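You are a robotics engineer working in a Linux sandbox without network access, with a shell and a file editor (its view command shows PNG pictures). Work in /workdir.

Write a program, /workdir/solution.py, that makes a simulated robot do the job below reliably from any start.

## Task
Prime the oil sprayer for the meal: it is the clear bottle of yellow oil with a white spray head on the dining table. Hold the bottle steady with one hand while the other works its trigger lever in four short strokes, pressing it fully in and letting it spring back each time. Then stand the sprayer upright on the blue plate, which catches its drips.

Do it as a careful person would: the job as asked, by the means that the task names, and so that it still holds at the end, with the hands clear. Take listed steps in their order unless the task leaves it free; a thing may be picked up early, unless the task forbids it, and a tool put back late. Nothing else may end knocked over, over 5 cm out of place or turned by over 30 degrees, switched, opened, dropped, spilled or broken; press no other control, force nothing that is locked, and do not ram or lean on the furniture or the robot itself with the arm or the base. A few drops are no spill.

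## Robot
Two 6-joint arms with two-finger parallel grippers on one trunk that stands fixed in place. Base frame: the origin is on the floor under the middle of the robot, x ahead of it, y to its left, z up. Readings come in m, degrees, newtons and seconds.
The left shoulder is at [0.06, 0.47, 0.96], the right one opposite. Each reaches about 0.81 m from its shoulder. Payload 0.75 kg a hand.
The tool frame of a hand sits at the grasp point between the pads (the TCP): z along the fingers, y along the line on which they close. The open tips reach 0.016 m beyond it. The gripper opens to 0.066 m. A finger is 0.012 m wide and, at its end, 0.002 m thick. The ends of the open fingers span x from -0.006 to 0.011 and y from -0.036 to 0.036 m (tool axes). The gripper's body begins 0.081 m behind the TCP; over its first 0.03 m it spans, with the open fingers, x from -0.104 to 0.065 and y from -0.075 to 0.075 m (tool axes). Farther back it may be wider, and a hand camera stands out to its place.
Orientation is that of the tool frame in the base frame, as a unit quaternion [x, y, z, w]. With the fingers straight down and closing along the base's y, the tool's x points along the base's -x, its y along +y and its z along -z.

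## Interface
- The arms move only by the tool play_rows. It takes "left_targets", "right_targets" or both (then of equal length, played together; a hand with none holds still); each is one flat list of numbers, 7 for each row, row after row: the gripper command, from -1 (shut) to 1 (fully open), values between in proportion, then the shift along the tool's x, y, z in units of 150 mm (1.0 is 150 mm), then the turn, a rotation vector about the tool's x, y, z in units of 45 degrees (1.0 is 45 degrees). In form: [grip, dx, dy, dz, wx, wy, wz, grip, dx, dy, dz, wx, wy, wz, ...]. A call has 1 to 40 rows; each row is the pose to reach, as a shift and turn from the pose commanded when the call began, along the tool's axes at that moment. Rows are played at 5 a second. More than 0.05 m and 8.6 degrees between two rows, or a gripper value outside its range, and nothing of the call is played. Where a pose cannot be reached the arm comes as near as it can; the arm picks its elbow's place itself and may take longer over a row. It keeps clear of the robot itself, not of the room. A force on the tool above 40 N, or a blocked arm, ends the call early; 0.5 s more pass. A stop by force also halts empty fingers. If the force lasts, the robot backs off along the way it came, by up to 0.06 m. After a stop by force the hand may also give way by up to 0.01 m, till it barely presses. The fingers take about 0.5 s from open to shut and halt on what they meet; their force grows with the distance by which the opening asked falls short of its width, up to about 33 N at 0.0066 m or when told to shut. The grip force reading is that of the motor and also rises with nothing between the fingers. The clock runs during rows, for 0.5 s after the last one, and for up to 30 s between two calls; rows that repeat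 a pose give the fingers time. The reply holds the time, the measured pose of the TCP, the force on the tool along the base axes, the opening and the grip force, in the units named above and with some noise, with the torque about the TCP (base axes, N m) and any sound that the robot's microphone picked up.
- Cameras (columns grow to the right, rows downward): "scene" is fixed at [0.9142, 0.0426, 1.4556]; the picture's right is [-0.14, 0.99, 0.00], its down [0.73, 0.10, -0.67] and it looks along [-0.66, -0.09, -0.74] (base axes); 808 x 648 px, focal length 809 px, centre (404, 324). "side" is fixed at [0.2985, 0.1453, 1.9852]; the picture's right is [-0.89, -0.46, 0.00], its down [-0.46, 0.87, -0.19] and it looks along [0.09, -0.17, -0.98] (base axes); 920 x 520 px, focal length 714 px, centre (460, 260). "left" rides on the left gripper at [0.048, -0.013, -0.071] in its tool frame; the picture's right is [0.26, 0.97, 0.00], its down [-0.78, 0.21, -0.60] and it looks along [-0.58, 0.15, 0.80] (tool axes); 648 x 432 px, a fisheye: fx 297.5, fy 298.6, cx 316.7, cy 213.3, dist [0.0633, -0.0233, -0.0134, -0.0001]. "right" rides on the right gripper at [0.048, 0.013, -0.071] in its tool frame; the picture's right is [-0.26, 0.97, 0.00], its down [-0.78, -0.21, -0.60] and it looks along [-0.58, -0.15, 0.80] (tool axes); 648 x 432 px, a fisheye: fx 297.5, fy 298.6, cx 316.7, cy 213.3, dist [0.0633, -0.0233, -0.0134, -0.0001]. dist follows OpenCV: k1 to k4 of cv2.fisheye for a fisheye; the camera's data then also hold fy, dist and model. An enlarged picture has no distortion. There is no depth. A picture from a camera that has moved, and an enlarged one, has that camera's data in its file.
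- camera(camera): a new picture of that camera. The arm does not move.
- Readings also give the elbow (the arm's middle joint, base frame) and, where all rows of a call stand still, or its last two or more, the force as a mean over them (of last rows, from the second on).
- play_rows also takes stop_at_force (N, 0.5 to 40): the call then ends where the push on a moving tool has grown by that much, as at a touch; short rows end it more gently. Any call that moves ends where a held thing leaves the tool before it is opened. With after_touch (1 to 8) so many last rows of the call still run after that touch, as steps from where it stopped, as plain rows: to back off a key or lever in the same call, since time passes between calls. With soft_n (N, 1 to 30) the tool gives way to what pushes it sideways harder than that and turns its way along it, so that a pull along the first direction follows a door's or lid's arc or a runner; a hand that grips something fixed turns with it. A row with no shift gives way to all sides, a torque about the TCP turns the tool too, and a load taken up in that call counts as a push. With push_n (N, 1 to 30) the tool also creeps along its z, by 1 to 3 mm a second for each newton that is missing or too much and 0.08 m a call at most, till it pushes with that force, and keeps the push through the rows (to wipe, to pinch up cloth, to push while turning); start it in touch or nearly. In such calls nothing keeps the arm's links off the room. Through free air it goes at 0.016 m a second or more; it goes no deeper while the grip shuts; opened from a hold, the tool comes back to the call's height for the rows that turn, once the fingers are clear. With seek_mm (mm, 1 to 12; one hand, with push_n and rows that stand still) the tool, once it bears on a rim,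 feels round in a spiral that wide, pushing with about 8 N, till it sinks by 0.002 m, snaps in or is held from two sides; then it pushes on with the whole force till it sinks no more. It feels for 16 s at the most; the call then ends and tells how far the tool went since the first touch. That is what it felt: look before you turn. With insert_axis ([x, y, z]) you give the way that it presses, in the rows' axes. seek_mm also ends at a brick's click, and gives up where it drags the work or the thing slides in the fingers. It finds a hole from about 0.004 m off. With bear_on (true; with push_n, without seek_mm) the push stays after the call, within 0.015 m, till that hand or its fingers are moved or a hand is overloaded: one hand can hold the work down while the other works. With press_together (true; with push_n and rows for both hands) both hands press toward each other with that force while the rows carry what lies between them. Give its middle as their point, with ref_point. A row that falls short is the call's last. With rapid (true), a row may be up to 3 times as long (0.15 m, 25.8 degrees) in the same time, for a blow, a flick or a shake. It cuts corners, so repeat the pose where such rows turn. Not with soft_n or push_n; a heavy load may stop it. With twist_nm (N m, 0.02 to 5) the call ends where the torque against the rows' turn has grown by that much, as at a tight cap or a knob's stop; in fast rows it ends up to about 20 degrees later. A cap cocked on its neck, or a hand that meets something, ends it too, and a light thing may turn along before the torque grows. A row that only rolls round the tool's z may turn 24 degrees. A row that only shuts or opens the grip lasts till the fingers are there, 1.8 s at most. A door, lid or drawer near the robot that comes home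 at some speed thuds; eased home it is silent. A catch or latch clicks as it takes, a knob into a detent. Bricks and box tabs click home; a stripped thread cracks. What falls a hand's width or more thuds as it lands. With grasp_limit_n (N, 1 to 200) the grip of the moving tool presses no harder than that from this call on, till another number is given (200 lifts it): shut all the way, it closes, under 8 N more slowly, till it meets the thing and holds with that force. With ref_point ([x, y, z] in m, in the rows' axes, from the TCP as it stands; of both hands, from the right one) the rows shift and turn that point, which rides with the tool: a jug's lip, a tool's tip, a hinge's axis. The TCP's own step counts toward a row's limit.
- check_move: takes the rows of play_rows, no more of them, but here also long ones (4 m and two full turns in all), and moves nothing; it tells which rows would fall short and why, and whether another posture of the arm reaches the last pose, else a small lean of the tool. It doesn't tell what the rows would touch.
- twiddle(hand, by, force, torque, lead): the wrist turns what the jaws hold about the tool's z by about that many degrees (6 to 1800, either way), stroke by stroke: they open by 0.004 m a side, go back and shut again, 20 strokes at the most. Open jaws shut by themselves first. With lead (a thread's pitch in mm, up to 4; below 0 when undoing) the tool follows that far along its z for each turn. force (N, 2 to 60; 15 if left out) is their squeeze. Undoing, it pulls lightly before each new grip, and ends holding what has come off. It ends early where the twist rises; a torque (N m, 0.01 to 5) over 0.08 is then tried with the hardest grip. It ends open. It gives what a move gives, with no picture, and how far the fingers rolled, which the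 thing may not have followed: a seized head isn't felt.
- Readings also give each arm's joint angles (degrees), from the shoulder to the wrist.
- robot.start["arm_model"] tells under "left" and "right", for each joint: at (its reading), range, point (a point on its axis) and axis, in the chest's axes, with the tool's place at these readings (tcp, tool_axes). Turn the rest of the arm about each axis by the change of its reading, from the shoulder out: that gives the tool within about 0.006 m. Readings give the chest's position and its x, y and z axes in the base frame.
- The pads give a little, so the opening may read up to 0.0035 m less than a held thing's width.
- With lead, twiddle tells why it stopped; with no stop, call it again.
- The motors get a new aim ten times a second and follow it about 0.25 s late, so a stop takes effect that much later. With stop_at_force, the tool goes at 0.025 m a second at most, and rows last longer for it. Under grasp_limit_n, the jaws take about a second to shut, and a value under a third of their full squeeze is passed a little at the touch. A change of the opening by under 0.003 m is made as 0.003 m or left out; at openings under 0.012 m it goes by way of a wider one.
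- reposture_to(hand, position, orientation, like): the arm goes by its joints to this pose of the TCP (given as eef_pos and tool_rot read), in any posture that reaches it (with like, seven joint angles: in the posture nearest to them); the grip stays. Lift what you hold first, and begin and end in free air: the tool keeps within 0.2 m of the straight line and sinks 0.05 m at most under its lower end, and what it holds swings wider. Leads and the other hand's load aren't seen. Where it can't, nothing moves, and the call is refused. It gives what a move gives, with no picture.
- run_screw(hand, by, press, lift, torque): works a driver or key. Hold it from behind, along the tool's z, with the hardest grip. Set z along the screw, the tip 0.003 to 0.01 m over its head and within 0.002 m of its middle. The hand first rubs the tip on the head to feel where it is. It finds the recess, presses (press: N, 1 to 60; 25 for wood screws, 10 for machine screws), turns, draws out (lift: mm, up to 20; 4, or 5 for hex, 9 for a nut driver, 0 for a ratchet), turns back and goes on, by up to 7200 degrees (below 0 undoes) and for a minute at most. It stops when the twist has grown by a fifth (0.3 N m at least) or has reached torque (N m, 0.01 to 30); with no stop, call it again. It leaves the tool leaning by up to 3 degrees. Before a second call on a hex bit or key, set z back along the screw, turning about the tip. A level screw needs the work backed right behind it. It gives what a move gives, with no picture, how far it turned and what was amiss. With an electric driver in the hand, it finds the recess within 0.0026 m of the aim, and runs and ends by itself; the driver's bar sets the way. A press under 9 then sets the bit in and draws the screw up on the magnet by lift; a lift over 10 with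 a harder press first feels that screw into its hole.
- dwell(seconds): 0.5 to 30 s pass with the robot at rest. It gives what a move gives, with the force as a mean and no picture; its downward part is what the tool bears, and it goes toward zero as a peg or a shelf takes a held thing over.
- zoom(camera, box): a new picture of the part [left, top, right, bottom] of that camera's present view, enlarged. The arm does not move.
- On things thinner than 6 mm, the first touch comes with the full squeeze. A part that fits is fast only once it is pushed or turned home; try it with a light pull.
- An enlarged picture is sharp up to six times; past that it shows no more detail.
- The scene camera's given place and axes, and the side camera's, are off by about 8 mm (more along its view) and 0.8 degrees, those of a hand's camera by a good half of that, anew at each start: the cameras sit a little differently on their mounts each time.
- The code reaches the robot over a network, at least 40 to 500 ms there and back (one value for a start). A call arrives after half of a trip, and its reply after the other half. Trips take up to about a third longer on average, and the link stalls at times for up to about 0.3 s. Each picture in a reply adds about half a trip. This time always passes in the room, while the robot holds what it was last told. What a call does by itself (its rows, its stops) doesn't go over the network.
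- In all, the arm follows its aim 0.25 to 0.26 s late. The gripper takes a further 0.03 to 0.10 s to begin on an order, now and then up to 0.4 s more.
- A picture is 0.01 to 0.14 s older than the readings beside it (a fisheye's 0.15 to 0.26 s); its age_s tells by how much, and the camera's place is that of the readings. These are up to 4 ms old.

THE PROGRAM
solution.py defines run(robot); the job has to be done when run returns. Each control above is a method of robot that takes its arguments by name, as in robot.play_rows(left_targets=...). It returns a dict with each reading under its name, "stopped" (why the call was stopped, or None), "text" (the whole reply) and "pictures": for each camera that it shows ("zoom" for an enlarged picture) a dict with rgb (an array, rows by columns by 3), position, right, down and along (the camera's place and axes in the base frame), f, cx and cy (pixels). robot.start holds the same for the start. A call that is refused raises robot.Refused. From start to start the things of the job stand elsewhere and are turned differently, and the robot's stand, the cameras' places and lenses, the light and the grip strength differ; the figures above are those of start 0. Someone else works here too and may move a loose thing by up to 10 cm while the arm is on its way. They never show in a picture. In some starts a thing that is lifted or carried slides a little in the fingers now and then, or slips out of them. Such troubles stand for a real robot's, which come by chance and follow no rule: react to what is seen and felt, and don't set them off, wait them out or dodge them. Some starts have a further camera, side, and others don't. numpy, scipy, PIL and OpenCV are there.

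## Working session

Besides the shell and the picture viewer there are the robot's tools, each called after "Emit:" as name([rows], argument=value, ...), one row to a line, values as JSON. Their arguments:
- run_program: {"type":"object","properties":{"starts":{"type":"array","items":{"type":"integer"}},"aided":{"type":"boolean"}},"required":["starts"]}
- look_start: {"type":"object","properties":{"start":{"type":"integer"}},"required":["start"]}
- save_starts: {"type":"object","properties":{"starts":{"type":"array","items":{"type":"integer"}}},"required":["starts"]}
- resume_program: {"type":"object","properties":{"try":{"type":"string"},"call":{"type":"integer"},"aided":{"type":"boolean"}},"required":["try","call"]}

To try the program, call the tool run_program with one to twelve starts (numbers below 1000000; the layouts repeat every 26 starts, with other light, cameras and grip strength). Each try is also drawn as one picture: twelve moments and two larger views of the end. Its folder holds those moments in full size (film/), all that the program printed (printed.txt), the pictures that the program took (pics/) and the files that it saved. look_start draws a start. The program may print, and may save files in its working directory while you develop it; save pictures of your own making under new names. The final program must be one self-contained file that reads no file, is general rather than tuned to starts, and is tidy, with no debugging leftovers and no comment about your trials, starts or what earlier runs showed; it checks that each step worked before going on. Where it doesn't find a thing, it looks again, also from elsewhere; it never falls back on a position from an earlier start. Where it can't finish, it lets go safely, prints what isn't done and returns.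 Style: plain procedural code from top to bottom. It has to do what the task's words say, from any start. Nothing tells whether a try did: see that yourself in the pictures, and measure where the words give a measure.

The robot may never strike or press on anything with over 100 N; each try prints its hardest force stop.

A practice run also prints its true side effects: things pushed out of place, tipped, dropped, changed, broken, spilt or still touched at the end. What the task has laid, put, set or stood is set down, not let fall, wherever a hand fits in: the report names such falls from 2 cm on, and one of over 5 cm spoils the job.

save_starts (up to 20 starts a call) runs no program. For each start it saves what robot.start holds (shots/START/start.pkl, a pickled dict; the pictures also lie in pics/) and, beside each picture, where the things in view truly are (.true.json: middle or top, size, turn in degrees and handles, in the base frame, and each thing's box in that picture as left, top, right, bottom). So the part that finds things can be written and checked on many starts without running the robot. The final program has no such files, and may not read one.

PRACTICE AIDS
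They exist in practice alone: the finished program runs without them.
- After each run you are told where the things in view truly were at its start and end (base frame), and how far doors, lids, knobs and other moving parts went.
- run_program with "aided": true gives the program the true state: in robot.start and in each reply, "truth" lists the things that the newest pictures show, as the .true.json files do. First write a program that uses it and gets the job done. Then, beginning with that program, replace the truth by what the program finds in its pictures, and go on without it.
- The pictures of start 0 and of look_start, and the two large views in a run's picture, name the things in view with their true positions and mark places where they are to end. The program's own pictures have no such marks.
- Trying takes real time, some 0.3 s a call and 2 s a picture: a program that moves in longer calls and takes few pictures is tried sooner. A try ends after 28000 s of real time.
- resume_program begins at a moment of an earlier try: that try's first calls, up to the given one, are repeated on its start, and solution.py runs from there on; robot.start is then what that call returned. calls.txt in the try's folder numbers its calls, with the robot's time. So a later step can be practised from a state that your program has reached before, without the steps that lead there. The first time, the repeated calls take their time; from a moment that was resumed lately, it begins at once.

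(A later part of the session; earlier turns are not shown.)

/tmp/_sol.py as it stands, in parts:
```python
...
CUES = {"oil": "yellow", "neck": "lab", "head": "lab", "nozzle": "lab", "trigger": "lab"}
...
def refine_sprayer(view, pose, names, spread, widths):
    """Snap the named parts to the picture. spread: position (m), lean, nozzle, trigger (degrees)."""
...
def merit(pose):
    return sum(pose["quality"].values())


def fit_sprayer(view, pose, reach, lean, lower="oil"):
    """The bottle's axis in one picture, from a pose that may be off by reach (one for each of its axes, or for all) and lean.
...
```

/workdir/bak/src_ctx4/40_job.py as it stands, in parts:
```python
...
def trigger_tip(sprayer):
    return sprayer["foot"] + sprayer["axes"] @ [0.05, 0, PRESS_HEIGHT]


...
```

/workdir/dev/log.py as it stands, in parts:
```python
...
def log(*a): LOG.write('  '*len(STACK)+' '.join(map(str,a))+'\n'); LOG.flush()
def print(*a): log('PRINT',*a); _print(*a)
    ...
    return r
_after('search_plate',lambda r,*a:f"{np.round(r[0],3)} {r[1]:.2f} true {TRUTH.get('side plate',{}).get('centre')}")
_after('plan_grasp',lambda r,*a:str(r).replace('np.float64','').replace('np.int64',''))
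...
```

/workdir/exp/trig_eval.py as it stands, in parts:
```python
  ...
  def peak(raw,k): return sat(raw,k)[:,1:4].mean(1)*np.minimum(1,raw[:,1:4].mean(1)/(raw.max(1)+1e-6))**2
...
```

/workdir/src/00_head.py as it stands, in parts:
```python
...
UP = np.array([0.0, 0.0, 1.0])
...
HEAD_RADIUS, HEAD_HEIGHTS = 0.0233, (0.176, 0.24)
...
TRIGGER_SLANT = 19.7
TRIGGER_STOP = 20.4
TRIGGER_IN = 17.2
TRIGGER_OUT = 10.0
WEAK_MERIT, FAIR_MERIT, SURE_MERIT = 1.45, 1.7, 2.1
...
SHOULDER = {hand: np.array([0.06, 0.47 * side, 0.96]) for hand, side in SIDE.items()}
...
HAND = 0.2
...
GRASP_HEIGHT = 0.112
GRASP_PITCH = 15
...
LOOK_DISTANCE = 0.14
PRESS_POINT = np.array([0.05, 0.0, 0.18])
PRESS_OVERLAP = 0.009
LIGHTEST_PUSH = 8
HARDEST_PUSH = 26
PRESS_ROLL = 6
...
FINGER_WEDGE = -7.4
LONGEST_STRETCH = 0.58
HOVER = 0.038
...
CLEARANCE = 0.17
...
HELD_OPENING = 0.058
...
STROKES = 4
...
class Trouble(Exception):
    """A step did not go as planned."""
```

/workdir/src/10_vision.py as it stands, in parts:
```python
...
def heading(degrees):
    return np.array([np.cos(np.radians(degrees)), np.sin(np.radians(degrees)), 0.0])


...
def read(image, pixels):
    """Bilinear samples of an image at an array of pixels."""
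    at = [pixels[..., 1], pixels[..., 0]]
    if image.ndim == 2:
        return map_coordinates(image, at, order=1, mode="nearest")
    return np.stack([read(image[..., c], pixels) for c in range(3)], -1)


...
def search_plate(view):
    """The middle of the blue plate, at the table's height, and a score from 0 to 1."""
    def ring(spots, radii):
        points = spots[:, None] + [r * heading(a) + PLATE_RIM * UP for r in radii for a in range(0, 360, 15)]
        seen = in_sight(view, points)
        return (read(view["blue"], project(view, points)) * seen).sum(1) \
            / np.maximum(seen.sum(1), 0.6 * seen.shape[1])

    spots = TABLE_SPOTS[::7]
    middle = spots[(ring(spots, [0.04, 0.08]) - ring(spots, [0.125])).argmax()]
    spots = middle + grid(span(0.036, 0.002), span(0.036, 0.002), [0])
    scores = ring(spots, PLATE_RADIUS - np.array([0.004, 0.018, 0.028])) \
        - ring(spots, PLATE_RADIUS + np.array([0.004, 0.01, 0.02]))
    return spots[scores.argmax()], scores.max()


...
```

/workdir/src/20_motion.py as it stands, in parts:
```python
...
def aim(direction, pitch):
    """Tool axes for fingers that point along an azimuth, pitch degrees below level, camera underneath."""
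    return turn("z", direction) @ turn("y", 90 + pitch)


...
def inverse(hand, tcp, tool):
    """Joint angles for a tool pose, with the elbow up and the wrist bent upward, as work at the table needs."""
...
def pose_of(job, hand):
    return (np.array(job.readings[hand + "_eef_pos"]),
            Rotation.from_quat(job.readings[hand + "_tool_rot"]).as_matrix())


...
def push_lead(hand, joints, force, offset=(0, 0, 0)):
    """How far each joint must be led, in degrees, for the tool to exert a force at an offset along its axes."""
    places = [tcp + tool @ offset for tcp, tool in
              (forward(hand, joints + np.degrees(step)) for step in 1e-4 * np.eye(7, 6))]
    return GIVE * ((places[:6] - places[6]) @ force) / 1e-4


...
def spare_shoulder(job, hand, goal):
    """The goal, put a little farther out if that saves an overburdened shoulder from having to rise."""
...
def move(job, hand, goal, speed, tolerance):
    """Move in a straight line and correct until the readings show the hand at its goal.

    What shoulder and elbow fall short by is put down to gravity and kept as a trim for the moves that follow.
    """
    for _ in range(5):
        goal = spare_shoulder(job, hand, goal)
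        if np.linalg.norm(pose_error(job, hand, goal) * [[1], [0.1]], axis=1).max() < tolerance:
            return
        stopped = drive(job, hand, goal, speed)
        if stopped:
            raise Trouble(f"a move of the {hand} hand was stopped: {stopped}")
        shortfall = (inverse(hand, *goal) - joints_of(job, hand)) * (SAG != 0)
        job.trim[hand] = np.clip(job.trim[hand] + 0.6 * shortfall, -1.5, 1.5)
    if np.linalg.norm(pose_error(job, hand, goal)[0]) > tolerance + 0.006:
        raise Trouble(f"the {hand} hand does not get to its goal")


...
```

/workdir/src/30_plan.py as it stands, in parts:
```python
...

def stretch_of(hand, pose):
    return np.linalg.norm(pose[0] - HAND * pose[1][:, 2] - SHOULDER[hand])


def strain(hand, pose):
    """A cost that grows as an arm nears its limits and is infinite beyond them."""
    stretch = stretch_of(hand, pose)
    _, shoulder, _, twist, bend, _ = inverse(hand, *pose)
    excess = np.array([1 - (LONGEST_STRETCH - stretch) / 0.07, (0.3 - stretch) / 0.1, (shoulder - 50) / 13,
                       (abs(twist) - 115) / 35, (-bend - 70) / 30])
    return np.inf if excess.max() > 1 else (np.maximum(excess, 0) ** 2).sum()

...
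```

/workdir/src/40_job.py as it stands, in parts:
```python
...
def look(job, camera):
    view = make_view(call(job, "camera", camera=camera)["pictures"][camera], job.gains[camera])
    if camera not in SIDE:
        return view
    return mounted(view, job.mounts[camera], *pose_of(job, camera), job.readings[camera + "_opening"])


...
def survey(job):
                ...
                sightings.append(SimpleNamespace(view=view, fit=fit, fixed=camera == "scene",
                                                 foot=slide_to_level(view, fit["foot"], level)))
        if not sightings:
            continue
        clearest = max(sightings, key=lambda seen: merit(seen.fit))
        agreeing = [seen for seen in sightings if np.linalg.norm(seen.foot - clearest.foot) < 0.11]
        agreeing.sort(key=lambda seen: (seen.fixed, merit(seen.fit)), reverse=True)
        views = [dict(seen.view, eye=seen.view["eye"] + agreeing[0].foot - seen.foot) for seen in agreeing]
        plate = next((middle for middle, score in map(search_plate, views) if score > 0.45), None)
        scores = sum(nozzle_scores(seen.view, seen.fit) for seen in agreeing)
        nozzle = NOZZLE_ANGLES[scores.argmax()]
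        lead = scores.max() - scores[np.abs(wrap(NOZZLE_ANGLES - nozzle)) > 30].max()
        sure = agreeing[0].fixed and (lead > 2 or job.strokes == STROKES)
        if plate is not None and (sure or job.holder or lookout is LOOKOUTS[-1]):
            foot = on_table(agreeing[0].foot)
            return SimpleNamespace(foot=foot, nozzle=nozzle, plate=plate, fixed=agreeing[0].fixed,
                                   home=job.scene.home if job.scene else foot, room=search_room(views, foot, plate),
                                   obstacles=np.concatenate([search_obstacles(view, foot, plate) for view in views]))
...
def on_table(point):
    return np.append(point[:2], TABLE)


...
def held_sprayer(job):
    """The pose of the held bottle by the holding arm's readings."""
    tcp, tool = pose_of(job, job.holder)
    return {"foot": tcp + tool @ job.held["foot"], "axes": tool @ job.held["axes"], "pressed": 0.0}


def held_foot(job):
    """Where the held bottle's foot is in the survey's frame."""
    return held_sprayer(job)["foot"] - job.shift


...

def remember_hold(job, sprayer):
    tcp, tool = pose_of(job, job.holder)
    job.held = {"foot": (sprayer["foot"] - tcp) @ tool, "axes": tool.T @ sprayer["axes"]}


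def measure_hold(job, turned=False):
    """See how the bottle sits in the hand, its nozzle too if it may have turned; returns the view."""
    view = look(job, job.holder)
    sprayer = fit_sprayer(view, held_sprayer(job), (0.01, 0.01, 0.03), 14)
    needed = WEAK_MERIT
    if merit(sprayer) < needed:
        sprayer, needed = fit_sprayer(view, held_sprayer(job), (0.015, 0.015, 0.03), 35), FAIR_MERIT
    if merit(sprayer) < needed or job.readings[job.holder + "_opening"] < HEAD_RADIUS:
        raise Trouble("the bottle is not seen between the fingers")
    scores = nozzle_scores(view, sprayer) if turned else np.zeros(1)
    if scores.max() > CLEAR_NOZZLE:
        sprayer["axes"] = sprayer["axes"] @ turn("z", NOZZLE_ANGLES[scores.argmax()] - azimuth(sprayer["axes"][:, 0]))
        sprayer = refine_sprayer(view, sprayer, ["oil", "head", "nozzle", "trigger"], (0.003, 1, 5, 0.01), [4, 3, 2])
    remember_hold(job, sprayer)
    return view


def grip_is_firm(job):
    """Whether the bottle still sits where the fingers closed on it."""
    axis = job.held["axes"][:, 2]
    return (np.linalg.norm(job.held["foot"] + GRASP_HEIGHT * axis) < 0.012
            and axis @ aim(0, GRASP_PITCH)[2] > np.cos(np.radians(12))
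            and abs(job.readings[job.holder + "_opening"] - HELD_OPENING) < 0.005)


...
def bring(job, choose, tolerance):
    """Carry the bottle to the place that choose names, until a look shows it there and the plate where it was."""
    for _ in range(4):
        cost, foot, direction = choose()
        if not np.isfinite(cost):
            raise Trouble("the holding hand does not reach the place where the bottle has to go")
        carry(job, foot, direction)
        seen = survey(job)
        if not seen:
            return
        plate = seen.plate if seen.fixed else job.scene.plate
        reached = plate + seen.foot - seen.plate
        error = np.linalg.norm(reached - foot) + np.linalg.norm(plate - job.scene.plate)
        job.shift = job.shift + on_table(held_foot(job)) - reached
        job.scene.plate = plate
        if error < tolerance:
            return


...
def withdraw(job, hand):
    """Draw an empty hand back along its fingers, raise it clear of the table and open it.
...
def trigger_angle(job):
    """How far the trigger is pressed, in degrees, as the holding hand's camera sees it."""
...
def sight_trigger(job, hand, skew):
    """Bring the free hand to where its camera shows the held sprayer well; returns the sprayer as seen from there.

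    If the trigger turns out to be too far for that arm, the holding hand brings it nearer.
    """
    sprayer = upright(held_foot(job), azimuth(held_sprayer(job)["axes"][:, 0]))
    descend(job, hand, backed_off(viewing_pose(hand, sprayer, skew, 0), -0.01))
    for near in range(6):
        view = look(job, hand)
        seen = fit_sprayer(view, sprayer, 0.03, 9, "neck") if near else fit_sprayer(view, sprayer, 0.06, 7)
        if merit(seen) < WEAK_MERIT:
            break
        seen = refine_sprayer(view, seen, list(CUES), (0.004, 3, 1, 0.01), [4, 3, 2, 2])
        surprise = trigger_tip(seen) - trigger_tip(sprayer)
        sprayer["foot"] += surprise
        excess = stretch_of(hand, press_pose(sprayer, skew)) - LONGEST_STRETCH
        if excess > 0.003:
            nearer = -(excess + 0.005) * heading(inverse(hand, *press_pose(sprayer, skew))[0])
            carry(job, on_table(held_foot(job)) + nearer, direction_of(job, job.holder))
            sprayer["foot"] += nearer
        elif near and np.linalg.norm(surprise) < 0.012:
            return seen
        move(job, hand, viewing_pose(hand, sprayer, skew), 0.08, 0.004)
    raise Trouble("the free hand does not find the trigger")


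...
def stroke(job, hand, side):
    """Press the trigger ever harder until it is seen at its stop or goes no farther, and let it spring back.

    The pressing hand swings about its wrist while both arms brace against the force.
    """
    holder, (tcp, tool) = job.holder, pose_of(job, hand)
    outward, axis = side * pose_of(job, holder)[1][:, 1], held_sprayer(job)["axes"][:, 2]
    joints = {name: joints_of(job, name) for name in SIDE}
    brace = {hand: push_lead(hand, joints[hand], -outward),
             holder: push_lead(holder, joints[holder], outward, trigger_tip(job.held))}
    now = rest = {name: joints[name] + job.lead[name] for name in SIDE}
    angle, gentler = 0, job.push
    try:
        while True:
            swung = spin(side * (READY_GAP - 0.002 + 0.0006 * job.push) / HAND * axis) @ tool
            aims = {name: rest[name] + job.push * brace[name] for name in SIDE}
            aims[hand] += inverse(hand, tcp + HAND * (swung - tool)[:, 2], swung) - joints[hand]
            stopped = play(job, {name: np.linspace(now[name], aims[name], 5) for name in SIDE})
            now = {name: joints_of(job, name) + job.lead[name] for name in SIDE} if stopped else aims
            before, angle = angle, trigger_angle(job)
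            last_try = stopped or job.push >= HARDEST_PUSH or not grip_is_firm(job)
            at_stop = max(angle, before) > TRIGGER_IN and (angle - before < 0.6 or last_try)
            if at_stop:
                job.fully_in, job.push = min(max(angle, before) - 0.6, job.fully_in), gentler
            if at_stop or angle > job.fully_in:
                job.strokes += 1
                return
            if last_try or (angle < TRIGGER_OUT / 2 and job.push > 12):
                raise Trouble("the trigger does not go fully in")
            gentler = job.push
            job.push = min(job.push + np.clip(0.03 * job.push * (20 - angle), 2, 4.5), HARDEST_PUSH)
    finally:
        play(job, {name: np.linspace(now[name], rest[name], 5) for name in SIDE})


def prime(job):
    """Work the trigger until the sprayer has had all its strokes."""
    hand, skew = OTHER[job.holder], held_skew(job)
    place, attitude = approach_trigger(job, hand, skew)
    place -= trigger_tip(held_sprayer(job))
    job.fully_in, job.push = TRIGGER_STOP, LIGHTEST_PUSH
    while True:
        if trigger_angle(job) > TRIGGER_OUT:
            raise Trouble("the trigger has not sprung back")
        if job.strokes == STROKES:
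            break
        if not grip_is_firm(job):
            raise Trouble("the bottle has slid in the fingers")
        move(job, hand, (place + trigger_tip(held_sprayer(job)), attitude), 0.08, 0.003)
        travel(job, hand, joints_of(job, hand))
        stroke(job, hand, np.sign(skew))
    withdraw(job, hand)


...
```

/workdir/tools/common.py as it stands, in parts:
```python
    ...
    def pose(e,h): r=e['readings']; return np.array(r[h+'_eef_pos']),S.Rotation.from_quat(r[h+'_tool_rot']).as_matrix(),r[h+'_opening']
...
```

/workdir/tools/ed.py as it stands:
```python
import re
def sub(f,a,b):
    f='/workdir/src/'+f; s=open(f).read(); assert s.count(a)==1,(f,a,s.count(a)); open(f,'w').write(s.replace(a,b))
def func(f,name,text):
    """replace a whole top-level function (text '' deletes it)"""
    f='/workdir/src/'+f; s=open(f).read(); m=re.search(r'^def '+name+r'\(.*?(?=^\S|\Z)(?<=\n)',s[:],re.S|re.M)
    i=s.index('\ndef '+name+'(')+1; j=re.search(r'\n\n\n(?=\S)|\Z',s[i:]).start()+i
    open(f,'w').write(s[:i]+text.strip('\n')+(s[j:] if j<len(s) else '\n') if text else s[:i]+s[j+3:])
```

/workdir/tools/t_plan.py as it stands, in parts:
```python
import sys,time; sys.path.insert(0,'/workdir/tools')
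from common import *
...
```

```bash
cd /workdir; cp -r src bak/src_ctx11_start; cat > /tmp/e1.py <<'E'
import sys; sys.path.insert(0,'/workdir/tools')
from ed import *
sub('00_head.py','PRESS_POINT = np.array([0.05, 0.0, 0.18])','PRESS_POINT = np.array([0.05, 0.0, 0.176])')
sub('00_head.py','TRIGGER_STOP = 20.4','TRIGGER_STOP = 19.9')
sub('00_head.py','LIGHTEST_PUSH = 8\n','BRACING = np.array([1, 0.4, 0.4, 1, 1, 1])\nLIGHTEST_PUSH = 8\n')
sub('40_job.py','''    view = look(job, job.holder)
    sprayer = fit_sprayer(view, held_sprayer(job), (0.01, 0.01, 0.03), 14)
    needed = WEAK_MERIT
    if merit(sprayer) < needed:
        sprayer, needed = fit_sprayer(view, held_sprayer(job), (0.015, 0.015, 0.03), 35), FAIR_MERIT
    if merit(sprayer) < needed or job.readings[job.holder + "_opening"] < HEAD_RADIUS:
''','''    view, expected = look(job, job.holder), held_sprayer(job)
    sprayer = fit_sprayer(view, expected, (0.01, 0.01, 0.03), 14)
    if merit(sprayer) < FAIR_MERIT or not round_glass(job):
        slid = dict(expected, foot=expected["foot"] - 0.025 * expected["axes"][:, 2])
        fits = [fit_sprayer(view, slid, (0.02, 0.02, 0.025), 25, lower) for lower in ("oil", "neck")]
        tcp = pose_of(job, job.holder)[0]
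        fits = [fit for fit in fits if np.linalg.norm(np.cross(fit["foot"] - tcp, fit["axes"][:, 2])) < 0.015]
        sprayer = max([sprayer, *fits], key=lambda fit: merit(fit) + 0.15 * (fit is sprayer))
    if merit(sprayer) < WEAK_MERIT or job.readings[job.holder + "_opening"] < HEAD_RADIUS:
''')
sub('40_job.py','''    return (np.linalg.norm(job.held["foot"] + GRASP_HEIGHT * axis) < 0.012
            and axis @ aim(0, GRASP_PITCH)[2] > np.cos(np.radians(12))
            and abs(job.readings[job.holder + "_opening"] - HELD_OPENING) < 0.005)
''','''    return (round_glass(job) and np.linalg.norm(job.held["foot"] + GRASP_HEIGHT * axis) < 0.012
            and axis @ aim(0, GRASP_PITCH)[2] > np.cos(np.radians(12)))
''')
sub('40_job.py','''def remember_hold(job, sprayer):''','''def round_glass(job):
    """Whether the holding fingers are as far apart as the glass is wide."""
    return abs(job.readings[job.holder + "_opening"] - HELD_OPENING) < 0.005


def remember_hold(job, sprayer):''')
sub('20_motion.py','''    for _ in range(5):
        goal = spare_shoulder(job, hand, goal)
''','''    opening = job.readings[hand + "_opening"]
    for _ in range(5):
        goal = spare_shoulder(job, hand, goal)
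''')
sub('20_motion.py','''        shortfall = (inverse''','''        if hand == job.holder and abs(job.readings[hand + "_opening"] - opening) > 0.004:
            return
        shortfall = (inverse''')
sub('20_motion.py','''    """Move in a straight line and correct until the readings show the hand at its goal.
''','''    """Move in a straight line and correct until the readings show the hand at its goal, or its load slipping.
''')
sub('40_job.py','''        seen = fit_sprayer(view, sprayer, 0.03, 9, "neck") if near else fit_sprayer(view, sprayer, 0.06, 7)
        if merit(seen) < WEAK_MERIT:
            break
        seen = refine_sprayer(view, seen, list(CUES), (0.004, 3, 1, 0.01), [4, 3, 2, 2])
''','''        fits = [fit_sprayer(view, sprayer, 0.03 if near else 0.06, 9, lower) for lower in ("oil", "neck")]
        seen = max((refine_sprayer(view, fit, list(CUES), (0.004, 3, 1, 0.01), [4, 3, 2, 2]) for fit in fits), key=merit)
        if merit(seen) < SURE_MERIT:
            break
''')
sub('40_job.py','''    brace = {hand: push_lead(hand, joints[hand], -outward),
             holder: push_lead(holder, joints[holder], outward, trigger_tip(job.held))}
''','''    brace = {hand: BRACING * push_lead(hand, joints[hand], -outward),
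             holder: BRACING * push_lead(holder, joints[holder], outward, trigger_tip(job.held))}
''')
sub('40_job.py','''    The pressing hand swings about its wrist while both arms brace against the force.
''','''    The pressing hand swings about its wrist while both arms brace against the force. Shoulders and elbows leave
    part of it to their friction, which keeps the force that the robot reckons from its motors under its limit.
''')
E
python3 /tmp/e1.py; grep -n "def one" -A12 tools/t_plan.py | head -60; cat tools/t_plan.py | head -60
```

```text
5:def one(i):
6-    s,T=load_start(i); f,nz=true_foot(T); pl=SC[i]['plate']
7-    sc=S.SimpleNamespace(nozzle=nz,home=SC[i]['foot'],**SC[i]); line=f'{i:2d} {sc.foot[:2].round(2)} P{pl[:2].round(2)} n{len(S.spare_spots(sc))}'; t0=time.time()
8-    B=lambda h,f,d:S.burden(h,S.hold_pose(f,d))
9-    for step in range(4):
10-        p=S.plan_grasp(sc,False,[])
11-        line+=f" | {p.hand[0]} {p.grasp}>{p.direction:.0f} {'PLATE' if np.allclose(p.foot,pl) else p.foot[:2].round(2)} c{p.cost:.1f} B{B(p.hand,sc.foot,p.grasp):.2f}>{B(p.hand,p.foot,p.direction):.2f}"
12-        if p.final:
13-            c,_,d=S.choose_placing(sc,p.hand,p.direction); line+=f" put {d} B{B(p.hand,pl,d):.2f}"; break
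14-        sc.foot=p.foot; sc.nozzle+=p.direction-p.grasp
15-    return line+f' {(time.time()-t0)/(step+1):.0f}s'
16-with Pool(2) as p: print('\n'.join(p.map(one,range(26))))
import sys,time; sys.path.insert(0,'/workdir/tools')
from common import *
from multiprocessing import Pool
S=load_src(); SC=pickle.load(open('/workdir/exp/scenes.pkl','rb'))
def one(i):
    s,T=load_start(i); f,nz=true_foot(T); pl=SC[i]['plate']
    sc=S.SimpleNamespace(nozzle=nz,home=SC[i]['foot'],**SC[i]); line=f'{i:2d} {sc.foot[:2].round(2)} P{pl[:2].round(2)} n{len(S.spare_spots(sc))}'; t0=time.time()
    B=lambda h,f,d:S.burden(h,S.hold_pose(f,d))
    for step in range(4):
        p=S.plan_grasp(sc,False,[])
        line+=f" | {p.hand[0]} {p.grasp}>{p.direction:.0f} {'PLATE' if np.allclose(p.foot,pl) else p.foot[:2].round(2)} c{p.cost:.1f} B{B(p.hand,sc.foot,p.grasp):.2f}>{B(p.hand,p.foot,p.direction):.2f}"
        if p.final:
            c,_,d=S.choose_placing(sc,p.hand,p.direction); line+=f" put {d} B{B(p.hand,pl,d):.2f}"; break
        sc.foot=p.foot; sc.nozzle+=p.direction-p.grasp
    return line+f' {(time.time()-t0)/(step+1):.0f}s'
with Pool(2) as p: print('\n'.join(p.map(one,range(26))))
```

```bash
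cd /workdir; grep -n -B12 -A3 "STOPPED" runs/035_start13/log.txt | grep -v "^[0-9]*-left_\|^[0-9]*-right_" | cut -c1-240 | head -50; grep -n "plan_grasp" runs/035_start13/log.txt | cut -c1-200
```

```text
113-  search_sprayer [34] None
114-  search_sprayer [35] foot [0.5101 0.0488 0.7934] lean [-4.5  1.1] nz 0.0 q [0.75, 0.79, 1.78]
115-  search_plate [0.47 0.3  0.75] 0.20 true [0.49, 0.236, 0.761]
116-  search_plate [0.56  0.232 0.75 ] 0.38 true [0.49, 0.236, 0.761]
117-<survey None
118->prime #73
119-  >approach_trigger #73 right -96.356
120-    travel r [ 0.64  -0.365  1.234] F[3 0 6] o0.066 err [0.  0.1 0.6] q[16.9, 22.9, 0.0, 39.7, -21.5, 67.4, -26.6] t165.9
121-    travel r [ 0.705 -0.288  1.353] F[-18 -10  -5] o0.066 err [ 0.8 -1.4 -1.2] q[20.8, 32.5, 0.0, 31.5, -53.0, 22.0, 9.4] t167.9
122-    travel r [ 0.705 -0.288  1.353] F[-18 -10  -5] o0.066 err [ 0.8 -1.4 -1.2] q[20.8, 32.5, 0.0, 31.5, -53.0, 22.0, 9.4] t167.9
123-    travel r [ 0.544 -0.018  1.162] F[-16  -8  -6] o0.066 err [ 0.5  0.3 -1.2] q[28.4, 50.6, 0.0, 17.3, -117.0, -71.0, 82.4] t170.8
124-    travel r [ 0.544 -0.018  1.162] F[-16  -8  -6] o0.066 err [ 0.5  0.3 -1.2] q[28.4, 50.6, 0.0, 17.3, -117.0, -71.0, 82.4] t170.8
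125:    STOPPED reposture_to stopped (right hand): the force on the tool passed its limit at 40 N (the readings are from after the stop); the commanded pose is now the measured one | t: 171.8
--
201-  search_sprayer [53] None
202-  search_sprayer [54] foot [0.5597 0.0374 0.7895] lean [-3.9  0. ] nz 0.0 q [0.78, 0.81, 1.84]
203-  search_plate [0.548 0.204 0.75 ] 0.27 true [0.49, 0.236, 0.761]
204-  search_plate [0.556 0.294 0.75 ] 0.20 true [0.49, 0.236, 0.761]
205-<survey None
206->prime #122
207-  >approach_trigger #122 right -89.952
208-    travel r [ 0.643 -0.374  1.233] F[-16  -6 -10] o0.066 err [-1.1  0.3 -0.5] q[15.9, 23.2, 0.0, 39.5, -21.5, 67.3, -26.3] t275.6
209-    travel r [ 0.713 -0.31   1.354] F[-20 -12  -5] o0.066 err [ 0.5 -2.  -1.4] q[18.9, 33.7, 0.0, 29.7, -53.5, 21.9, 10.8] t277.7
210-    travel r [ 0.713 -0.31   1.354] F[-20 -12  -5] o0.066 err [ 0.5 -2.  -1.4] q[18.9, 33.7, 0.0, 29.7, -53.5, 21.9, 10.8] t277.7
211-    travel r [ 0.576 -0.046  1.168] F[-11  -5  -2] o0.066 err [-1.3 -0.2  5.3] q[24.9, 50.8, 0.0, 17.2, -116.0, -68.4, 81.3] t280.5
212-    travel r [ 0.576 -0.046  1.168] F[-11  -5  -2] o0.066 err [-1.3 -0.2  5.3] q[24.9, 50.8, 0.0, 17.2, -116.0, -68.4, 81.3] t280.5
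213:    STOPPED reposture_to stopped (right hand): the force on the tool passed its limit at 40 N (the readings are from after the stop); the commanded pose is now the measured one | t: 282.2
9:plan_grasp namespace(hand='right', grasp=(20), foot=array([ 0.508, -0.002,  0.75 ]), direction=(20), final=False, cost=(4.461507471049261))
71:plan_grasp namespace(hand='left', grasp=(-20), foot=array([0.483, 0.073, 0.75 ]), direction=(-80.0), final=True, cost=(1.7887879474868296))
162:plan_grasp namespace(hand='left', grasp=(-85), foot=array([0.53228718, 0.05451839, 0.75      ]), direction=(-85.0), final=True, cost=(2.8306685415526456))
250:plan_grasp namespace(hand='left', grasp=(-80), foot=array([0.483, 0.073, 0.75 ]), direction=(-80.0), final=True, cost=(1.789621187798221))
415:plan_grasp namespace(hand='left', grasp=(-80), foot=array([0.508, 0.248, 0.75 ]), direction=(-85), final=True, cost=(0.0824126706108424))
497:plan_grasp namespace(hand='left', grasp=(-65), foot=array([0.508, 0.248, 0.75 ]), direction=(-85), final=True, cost=(0.0824126706108424))
582:plan_grasp namespace(hand='left', grasp=(0), foot=array([0.506, 0.246, 0.75 ]), direction=(-85), final=True, cost=(0.078735350200057))
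```

```bash
cd /workdir; cat > /tmp/e2.py <<'E'
import sys; sys.path.insert(0,'/workdir/tools')
from ed import *
sub('00_head.py','TRIGGER_IN = 17.2','TRIGGER_IN = 18.4')
sub('00_head.py','HARDEST_PUSH = 26','HARDEST_PUSH = 30')
sub('00_head.py','LONGEST_STRETCH = 0.58','EASY_STRETCH, LONGEST_STRETCH = 0.55, 0.58')
func('20_motion.py','raised','''
def stretch_of(hand, pose):
    return np.linalg.norm(pose[0] - HAND * pose[1][:, 2] - SHOULDER[hand])


def raised(hand, pose):
    """Joint angles that have the wrist as at a pose, but high above everything on the table, with the elbow bent."""
    joints, place = inverse(hand, *pose), pose[0] + CLEARANCE * UP
    place -= max(stretch_of(hand, (place, pose[1])) - EASY_STRETCH, 0) * heading(joints[0])
    return np.append(inverse(hand, place, pose[1])[:3], joints[3:])
''')
func('30_plan.py','stretch_of','')
sub('40_job.py','''        plate = next((middle for middle, score in map(search_plate, views) if score > 0.45), None)
''','''        plate = next((middle for middle in map(search_plate, views) if middle is not None), None)
''')
sub('10_vision.py','''    """The middle of the blue plate, at the table's height, and a score from 0 to 1."""''','''    """The middle of the blue plate, at the table's height, or None. A hand's camera has to see more of it."""''')
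sub('10_vision.py','''    return spots[scores.argmax()], scores.max()''','''    return spots[scores.argmax()] if scores.max() > (0.6 if view["screens"] else 0.45) else None''')
sub('40_job.py','''        if not seen:
            return
        plate = seen.plate if seen.fixed else job.scene.plate
        reached = plate + seen.foot - seen.plate
''','''        plate = search_plate(look(job, "scene")) if job.scene.fixed else None
        plate = job.scene.plate if plate is None else plate
        reached = plate + seen.foot - seen.plate if seen else on_table(held_foot(job))
''')
sub('40_job.py','''            last_try = stopped or job.push >= HARDEST_PUSH or not grip_is_firm(job)
            at_stop = max(angle, before) > TRIGGER_IN and (angle - before < 0.6 or last_try)
            if at_stop:
                job.fully_in, job.push = min(max(angle, before) - 0.6, job.fully_in), gentler
            if at_stop or angle > job.fully_in:
                job.strokes += 1
                return
            if last_try or (angle < TRIGGER_OUT / 2 and job.push > 12):
''','''            if min(before, angle) > TRIGGER_IN and angle - before < 0.6:
                job.fully_in, job.push = min(max(angle, before) - 0.6, job.fully_in), gentler
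            last_try = stopped or job.push >= HARDEST_PUSH or not grip_is_firm(job)
            if max(angle, before) > (TRIGGER_IN if last_try else job.fully_in):
                job.strokes += 1
                return
            if stopped:
                return
            if last_try or (angle < TRIGGER_OUT / 2 and job.push > 12):
''')
sub('40_job.py','''    while True:
        if trigger_angle(job) > TRIGGER_OUT:
            raise Trouble("the trigger has not sprung back")
        if job.strokes == STROKES:
            break
''','''    for _ in range(STROKES + 3):
        if trigger_angle(job) > TRIGGER_OUT:
            raise Trouble("the trigger has not sprung back")
        if job.strokes == STROKES:
            withdraw(job, hand)
            return
''')
sub('40_job.py','''        stroke(job, hand, np.sign(skew))
    withdraw(job, hand)
''','''        stroke(job, hand, np.sign(skew))
    raise Trouble("the strokes keep being stopped")
''')
s=open('/workdir/dev/log.py').read()
s=s.replace('''f"{np.round(r[0],3)} {r[1]:.2f} true''','''f"{None if r is None else np.round(r,3)} 0.99 true''')
open('/workdir/dev/log.py','w').write(s)
E
python3 /tmp/e2.py; tools/build.sh dev/log.py; grep -n "search_plate" -r src tools | cut -c1-140
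```

```text
1454 solution.py
src/10_vision.py:452:def search_plate(view):
src/40_job.py:48:        plate = next((middle for middle in map(search_plate, views) if middle is not None), None)
src/40_job.py:221:        plate = search_plate(look(job, "scene")) if job.scene.fixed else None
tools/t_bring.py:14:        if l.startswith('search_plate'):
tools/t_room.py:11:    plate=next((m for m,sc in map(S.search_plate,views) if sc>.45),None)
```

Emit:
run_program(starts=[9,1,0,13,8,14,16,18,19,20,21,22], aided=true)

```text
start 9: the program ran to its end; ended at 452 s after 205 calls; force stops 0; side effects: none; picture: runs/036_start9/film.png
truly, at the start (base frame, m): oil sprayer middle [0.461, -0.06, 0.87], turned 112.0 degrees; oil sprayer trigger middle [0.475, -0.095, 0.943], turned to -0.0 degrees (shut 0.0, open 20.0); side plate middle [0.47, 0.115, 0.761], turned 3.0 degrees
truly, at the end (base frame, m): oil sprayer middle [0.481, 0.089, 0.875], turned 14.0 degrees; oil sprayer trigger middle [0.445, 0.081, 0.948], turned to -0.0 degrees (shut 0.0, open 20.0); side plate middle [0.47, 0.115, 0.761], turned 3.0 degrees
truly, parts that move: oil sprayer trigger turns from 0 (shut) to 20 (open) degrees: -0 at the start, -0 to 20 on the way, -0 at the end
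Starting again: the trigger has not sprung back
Starting again: the trigger has not sprung back
The sprayer is primed and stands on the blue plate.

start 1: the program ran to its end; ended at 335 s after 185 calls; force stops 0; side effects: none; picture: runs/036_start1/film.png
truly, at the start (base frame, m): oil sprayer middle [0.343, -0.22, 0.87], turned 175.0 degrees; oil sprayer trigger middle [0.38, -0.224, 0.943], turned to -0.0 degrees (shut 0.0, open 20.0); side plate middle [0.544, 0.019, 0.761], turned 130.0 degrees; mug middle [0.323, -0.418, 0.798], turned -155.0 degrees
truly, at the end (base frame, m): oil sprayer middle [0.55, 0.024, 0.875], turned -42.0 degrees; oil sprayer trigger middle [0.523, 0.049, 0.948], turned to -0.0 degrees (shut 0.0, open 20.0); side plate middle [0.544, 0.019, 0.761], turned 130.0 degrees; mug middle [0.323, -0.418, 0.798], turned -155.0 degrees
truly, parts that move: oil sprayer trigger turns from 0 (shut) to 20 (open) degrees: -0 at the start, -0 to 20 on the way, -0 at the end
Starting again: a move of the right hand was stopped: stopped in row 8 (right hand): the held thing left the tool; the commanded pose is now the measured one
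The sprayer is primed and stands on the blue plate.

start 0: the program ran to its end; ended at 205 s after 127 calls; force stops 1, the hardest at 40 N; side effects: none; picture: runs/036_start0/film.png
truly, at the start (base frame, m): oil sprayer middle [0.487, -0.123, 0.87], turned -35.0 degrees; oil sprayer trigger middle [0.456, -0.101, 0.943], turned to -0.0 degrees (shut 0.0, open 20.0); side plate middle [0.51, 0.07, 0.761], turned 90.0 degrees
truly, at the end (base frame, m): oil sprayer middle [0.507, 0.075, 0.875], turned -36.0 degrees; oil sprayer trigger middle [0.477, 0.097, 0.948], turned to -0.0 degrees (shut 0.0, open 20.0); side plate middle [0.51, 0.07, 0.761], turned 90.0 degrees; mug middle [0.624, -0.367, 0.798], turned -110.0 degrees
truly, parts that move: oil sprayer trigger turns from 0 (shut) to 20 (open) degrees: -0 at the start, -0 to 20 on the way, -0 at the end
The sprayer is primed and stands on the blue plate.

start 13: the program ran to its end; ended at 347 s after 168 calls; force stops 0; side effects: none; picture: runs/036_start13/film.png
truly, at the start (base frame, m): oil sprayer middle [0.514, -0.031, 0.87], turned 62.0 degrees; oil sprayer trigger middle [0.497, -0.064, 0.943], turned to -0.0 degrees (shut 0.0, open 20.0); side plate middle [0.49, 0.236, 0.761], turned -7.0 degrees; mug middle [0.624, -0.167, 0.798], turned -110.0 degrees
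truly, at the end (base frame, m): oil sprayer middle [0.48, 0.229, 0.875], turned 8.0 degrees; oil sprayer trigger middle [0.443, 0.224, 0.948], turned to -0.0 degrees (shut 0.0, open 20.0); side plate middle [0.49, 0.236, 0.761], turned -7.0 degrees
truly, parts that move: oil sprayer trigger turns from 0 (shut) to 20 (open) degrees: -0 at the start, -0 to 20 on the way, -0 at the end
The sprayer is primed and stands on the blue plate.

start 8: the program ran to its end; ended at 323 s after 176 calls; force stops 0; side effects: none; picture: runs/036_start8/film.png
truly, at the start (base frame, m): oil sprayer middle [0.604, -0.129, 0.87], turned -47.0 degrees; oil sprayer trigger middle [0.579, -0.102, 0.943], turned to -0.0 degrees (shut 0.0, open 20.0); side plate middle [0.51, 0.12, 0.761], turned 90.0 degrees; mug middle [0.624, -0.317, 0.798], turned -110.0 degrees
truly, at the end (base frame, m): oil sprayer middle [0.516, 0.118, 0.875], turned -45.0 degrees; oil sprayer trigger middle [0.489, 0.144, 0.948], turned to -0.0 degrees (shut 0.0, open 20.0); side plate middle [0.51, 0.12, 0.761], turned 90.0 degrees; mug middle [0.624, -0.317, 0.798], turned -110.0 degrees
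truly, parts that move: oil sprayer trigger turns from 0 (shut) to 20 (open) degrees: -0 at the start, -0 to 20 on the way, -0 at the end
Starting again: the bottle has slid in the fingers
Starting again: the bottle has slid in the fingers
The sprayer is primed and stands on the blue plate.

start 14: the program ran to its end; ended at 197 s after 122 calls; force stops 0; side effects: none; picture: runs/036_start14/film.png
truly, at the start (base frame, m): oil sprayer middle [0.607, -0.189, 0.87], turned 118.0 degrees; oil sprayer trigger middle [0.625, -0.221, 0.943], turned to -0.0 degrees (shut 0.0, open 20.0); side plate middle [0.478, 0.019, 0.761], turned 88.0 degrees; mug middle [0.624, -0.367, 0.798], turned -110.0 degrees
truly, at the end (base frame, m): oil sprayer middle [0.482, 0.027, 0.875], turned 174.0 degrees; oil sprayer trigger middle [0.52, 0.023, 0.948], turned to -0.0 degrees (shut 0.0, open 20.0); side plate middle [0.478, 0.019, 0.761], turned 88.0 degrees; mug middle [0.624, -0.367, 0.798], turned -110.0 degrees
truly, parts that move: oil sprayer trigger turns from 0 (shut) to 20 (open) degrees: -0 at the start, -0 to 20 on the way, -0 at the end
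The sprayer is primed and stands on the blue plate.

start 16: the program ran to its end; ended at 597 s after 347 calls; force stops 0; side effects: none; picture: runs/036_start16/film.png
truly, at the start (base frame, m): oil sprayer middle [0.341, -0.148, 0.87], turned -23.0 degrees; oil sprayer trigger middle [0.307, -0.134, 0.943], turned to -0.0 degrees (shut 0.0, open 20.0); side plate middle [0.52, -0.055, 0.761], turned 132.0 degrees; mug middle [0.322, -0.418, 0.798], turned -155.0 degrees; tea jug middle [0.653, -0.378, 0.807], turned -115.0 degrees; dinner plate middle [0.481, -0.58, 0.761], turned 45.0 degrees
truly, at the end (base frame, m): oil sprayer middle [0.518, -0.041, 0.875], turned -28.0 degrees; oil sprayer trigger middle [0.485, -0.024, 0.948], turned to -0.0 degrees (shut 0.0, open 20.0); side plate middle [0.52, -0.055, 0.761], turned 132.0 degrees; mug middle [0.322, -0.418, 0.798], turned -155.0 degrees
truly, parts that move: oil sprayer trigger turns from 0 (shut) to 20 (open) degrees: -0 at the start, -0 to 20 on the way, -0 at the end; table turntable top turns from 0 (shut) to 360 (open) degrees: -0 at the start, -0 to -0 on the way, -0 at the end
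Starting again: the bottle sits badly between the fingers
Starting again: the bottle has slid in the fingers
Starting again: a move of the right hand was stopped: stopped in row 6 (right hand): the held thing left the tool; the commanded pose is now the measured one
The sprayer is primed and stands on the blue plate.

start 18: the program ran to its end; ended at 295 s after 166 calls; force stops 0; side effects: none; picture: runs/036_start18/film.png
truly, at the start (base frame, m): oil sprayer middle [0.468, -0.111, 0.87], turned -94.0 degrees; oil sprayer trigger middle [0.471, -0.073, 0.943], turned to -0.0 degrees (shut 0.0, open 20.0); side plate middle [0.48, 0.164, 0.761], turned -179.0 degrees
truly, at the end (base frame, m): oil sprayer middle [0.497, 0.16, 0.875], turned 179.0 degrees; oil sprayer trigger middle [0.534, 0.159, 0.948], turned to -0.0 degrees (shut 0.0, open 20.0); side plate middle [0.48, 0.164, 0.761], turned -179.0 degrees
truly, parts that move: oil sprayer trigger turns from 0 (shut) to 20 (open) degrees: -0 at the start, -0 to 20 on the way, -0 at the end
Starting again: a move of the right hand was stopped: stopped in row 7 (right hand): the held thing left the tool; the commanded pose is now the measured one
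The sprayer is primed and stands on the blue plate.

start 19: the program ran to its end; ended at 256 s after 141 calls; force stops 0; side effects: none; picture: runs/036_start19/film.png
truly, at the start (base frame, m): oil sprayer middle [0.34, -0.162, 0.87], turned -117.0 degrees; oil sprayer trigger middle [0.357, -0.128, 0.943], turned to -0.0 degrees (shut 0.0, open 20.0); side plate middle [0.552, -0.028, 0.761], turned 45.0 degrees; mug middle [0.323, -0.418, 0.798], turned -155.0 degrees; tea jug middle [0.653, -0.378, 0.807], turned -115.0 degrees; dinner plate middle [0.481, -0.58, 0.761], turned 45.0 degrees
truly, at the end (base frame, m): oil sprayer middle [0.562, -0.021, 0.875], turned -14.0 degrees; oil sprayer trigger middle [0.525, -0.012, 0.948], turned to -0.0 degrees (shut 0.0, open 20.0); side plate middle [0.552, -0.028, 0.761], turned 45.0 degrees; mug middle [0.323, -0.418, 0.798], turned -155.0 degrees
truly, parts that move: oil sprayer trigger turns from 0 (shut) to 20 (open) degrees: -0 at the start, -0 to 20 on the way, -0 at the end
The sprayer is primed and stands on the blue plate.

start 20: the program ran to its end; ended at 553 s after 293 calls; force stops 2, the hardest at 40 N; side effects: none; picture: runs/036_start20/film.png
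truly, at the start (base frame, m): oil sprayer middle [0.366, -0.145, 0.87], turned 93.0 degrees; oil sprayer trigger middle [0.367, -0.182, 0.943], turned to -0.0 degrees (shut 0.0, open 20.0); side plate middle [0.552, -0.028, 0.761], turned 45.0 degrees; mug middle [0.322, -0.418, 0.798], turned -155.0 degrees
truly, at the end (base frame, m): oil sprayer middle [0.556, -0.033, 0.875], turned 21.0 degrees; oil sprayer trigger middle [0.521, -0.047, 0.948], turned to -0.0 degrees (shut 0.0, open 20.0); side plate middle [0.552, -0.028, 0.761], turned 45.0 degrees; mug middle [0.322, -0.418, 0.798], turned -155.0 degrees
truly, parts that move: oil sprayer trigger turns from 0 (shut) to 20 (open) degrees: -0 at the start, -0 to 20 on the way, -0 at the end
Starting again: the bottle has slid in the fingers
Starting again: the bottle has slid in the fingers
Starting again: the bottle has slid in the fingers
Starting again: the bottle has slid in the fingers
Starting again: a move of the left hand was stopped: stopped in row 6 (left hand): the force on the tool passed its limit at 40 N (the readings are from after the stop); the commanded pose is now the measured one
The sprayer is primed and stands on the blue plate.

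start 21: the program ran to its end; ended at 266 s after 149 calls; force stops 0; side effects: none; picture: runs/036_start21/film.png
truly, at the start (base frame, m): oil sprayer middle [0.675, -0.129, 0.87], turned -8.0 degrees; oil sprayer trigger middle [0.638, -0.125, 0.943], turned to -0.0 degrees (shut 0.0, open 20.0); side plate middle [0.508, -0.008, 0.761], turned 6.0 degrees
truly, at the end (base frame, m): oil sprayer middle [0.505, 0.002, 0.875], turned -6.0 degrees; oil sprayer trigger middle [0.467, 0.006, 0.948], turned to -0.0 degrees (shut 0.0, open 20.0); side plate middle [0.508, -0.008, 0.761], turned 6.0 degrees; mug middle [0.624, -0.417, 0.798], turned -110.0 degrees
truly, parts that move: oil sprayer trigger turns from 0 (shut) to 20 (open) degrees: -0 at the start, -0 to 20 on the way, -0 at the end
The sprayer is primed and stands on the blue plate.

start 22: the program ran to its end; ended at 282 s after 147 calls; force stops 0; side effects: none; picture: runs/036_start22/film.png
truly, at the start (base frame, m): oil sprayer middle [0.517, -0.038, 0.87], turned -87.0 degrees; oil sprayer trigger middle [0.515, -0.001, 0.943], turned to -0.0 degrees (shut 0.0, open 20.0); side plate middle [0.488, 0.249, 0.761], turned 93.0 degrees
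truly, at the end (base frame, m): oil sprayer middle [0.486, 0.245, 0.875], turned 9.0 degrees; oil sprayer trigger middle [0.449, 0.239, 0.948], turned to -0.0 degrees (shut 0.0, open 20.0); side plate middle [0.488, 0.249, 0.761], turned 93.0 degrees
truly, parts that move: oil sprayer trigger turns from 0 (shut) to 20 (open) degrees: -0 at the start, -0 to 20 on the way, -0 at the end
The sprayer is primed and stands on the blue plate.
```

```bash
cd /workdir; cat > tools/sk.py <<'E'
# one line per run: true peak of each stroke (push), stops, troubles
import sys,re
for r in sys.argv[1:]:
    out=[]; peak=None; tilt=0
    for l in open(f'{r}/log.txt'):
        l=l.strip()
        m=re.match(r'trigger_angle (\S+) .*\] (?:nozzle \S+ )?\[true .* tilt (\S+) trig (\S+)\] \[(\d+)\] push (\S+)',l) or re.match(r'trigger_angle (\S+) .*()()\[(\d+)\] push (\S+)',l)
        if l.startswith('>stroke'): peak=[0,0,0]; out.append(peak)
        if m:
            t=float(m[3]) if m[3] not in('','None') else float(m[1])
            if peak is not None and t>=peak[0]: peak[:]=t,float(m[1]),float(m[5])
            if m[2] not in ('','None'): tilt=max(tilt,float(m[2]))
        if l.startswith('>prime'): out.append('|'); peak=None
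        if l.startswith('STOPPED'): out.append('SLIP' if 'left the tool' in l else 'STOP')
        if l.startswith('PRINT Start'): out.append('<'+' '.join(l.split()[3:])[:34]+'>')
    print(r.split('/')[-1],f'tilt{tilt:.0f}',' '.join(o if isinstance(o,str) else f'{o[0]:.1f}@{o[2]:.0f}' for o in out))
E
python3 tools/sk.py runs/036_*; python3 tools/t_force2.py runs/036_*
```

```text
036_start0 tilt4 | 20.0@21 20.0@21 20.0@21 2.6@21 STOP 20.0@21
036_start1 tilt5 SLIP <a move of the right hand was stopp> | 20.0@22 20.0@22 20.0@24 20.0@22
036_start13 tilt7 | 20.0@19 20.0@19 20.0@19 20.0@19
036_start14 tilt6 | 20.0@14 20.0@12 20.0@12 20.0@14
036_start16 tilt16 <the bottle sits badly between the > | 20.0@8 <the bottle has slid in the fingers> SLIP <a move of the right hand was stopp> | 20.0@8 20.0@8 20.0@8
036_start18 tilt10 SLIP <a move of the right hand was stopp> | 20.0@8 20.0@10 20.0@10 20.0@10
036_start19 tilt3 | 20.0@12 20.0@14 20.0@12 20.0@12
036_start20 tilt6 <the bottle has slid in the fingers> <the bottle has slid in the fingers> <the bottle has slid in the fingers> <the bottle has slid in the fingers> | 20.0@18 20.0@16 20.0@16 20.0@16 STOP <a move of the left hand was stoppe> STOP
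036_start21 tilt5 | 20.0@10 19.7@8 20.0@8 19.3@8
036_start22 tilt6 | 20.0@18 20.0@16 20.0@16 20.0@16
036_start8 tilt7 <the bottle has slid in the fingers> <the bottle has slid in the fingers> | 20.0@19 20.0@17 20.0@17 20.0@17
036_start9 tilt6 | <the trigger has not sprung back> | 20.0@20 20.0@18 20.0@18 20.0@18 <the trigger has not sprung back>
/036_start0 r foot 0.48,-0.11 nz  172 maxpush 21 | presser st 0.547 |F|-push  -2.3 sd  9.9 max 36 rad  -11 | holder st 0.434 |F|-push  -0.9 sd  6.5 max 28 rad   16
/036_start1 r foot 0.42,-0.08 nz  165 maxpush 24 | presser st 0.480 |F|-push   1.1 sd  4.2 max 33 rad  -19 | holder st 0.380 |F|-push  -0.2 sd  3.2 max 28 rad   15
036_start13 l foot 0.45, 0.06 nz -173 maxpush 19 | presser st 0.478 |F|-push   2.2 sd  1.9 max 23 rad  -18 | holder st 0.431 |F|-push  -2.8 sd  3.9 max 19 rad   11
036_start14 r foot 0.46, 0.00 nz    1 maxpush 14 | presser st 0.522 |F|-push   1.1 sd  2.4 max 16 rad    5 | holder st 0.506 |F|-push  -0.4 sd  3.5 max 17 rad   -9
036_start16 r foot 0.50,-0.07 nz  168 maxpush 8 | presser st 0.588 |F|-push   3.4 sd  7.4 max 23 rad  -10 | holder st 0.437 |F|-push   8.8 sd  2.3 max 19 rad   11
036_start18 l foot 0.46,-0.03 nz   -2 maxpush 10 | presser st 0.512 |F|-push   0.6 sd  3.6 max 14 rad    7 | holder st 0.516 |F|-push   3.4 sd  4.5 max 21 rad  -11
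036_start19 r foot 0.54,-0.04 nz  174 maxpush 14 | presser st 0.538 |F|-push   1.7 sd  5.4 max 22 rad  -12 | holder st 0.515 |F|-push  -1.0 sd  4.9 max 19 rad    8
036_start20 l foot 0.52,-0.06 nz  179 maxpush 18 | presser st 0.459 |F|-push   1.3 sd  5.9 max 24 rad  -15 | holder st 0.571 |F|-push   1.0 sd  7.5 max 27 rad   12
036_start21 r foot 0.50,-0.02 nz  177 maxpush 10 | presser st 0.489 |F|-push   3.3 sd  5.3 max 19 rad  -11 | holder st 0.486 |F|-push   2.0 sd  0.7 max 11 rad    9
036_start22 l foot 0.47, 0.07 nz -173 maxpush 18 | presser st 0.524 |F|-push  -1.3 sd  4.9 max 20 rad  -12 | holder st 0.434 |F|-push   1.6 sd  2.4 max 22 rad   12
/036_start8 r foot 0.49,-0.07 nz  162 maxpush 19 | presser st 0.518 |F|-push   3.6 sd  6.1 max 25 rad  -18 | holder st 0.463 |F|-push  -1.0 sd  1.5 max 19 rad   13
/036_start9 l foot 0.48, 0.10 nz -167 maxpush 20 | presser st 0.554 |F|-push   6.0 sd  8.1 max 36 rad  -21 | holder st 0.429 |F|-push  -0.4 sd  3.7 max 24 rad   11
```

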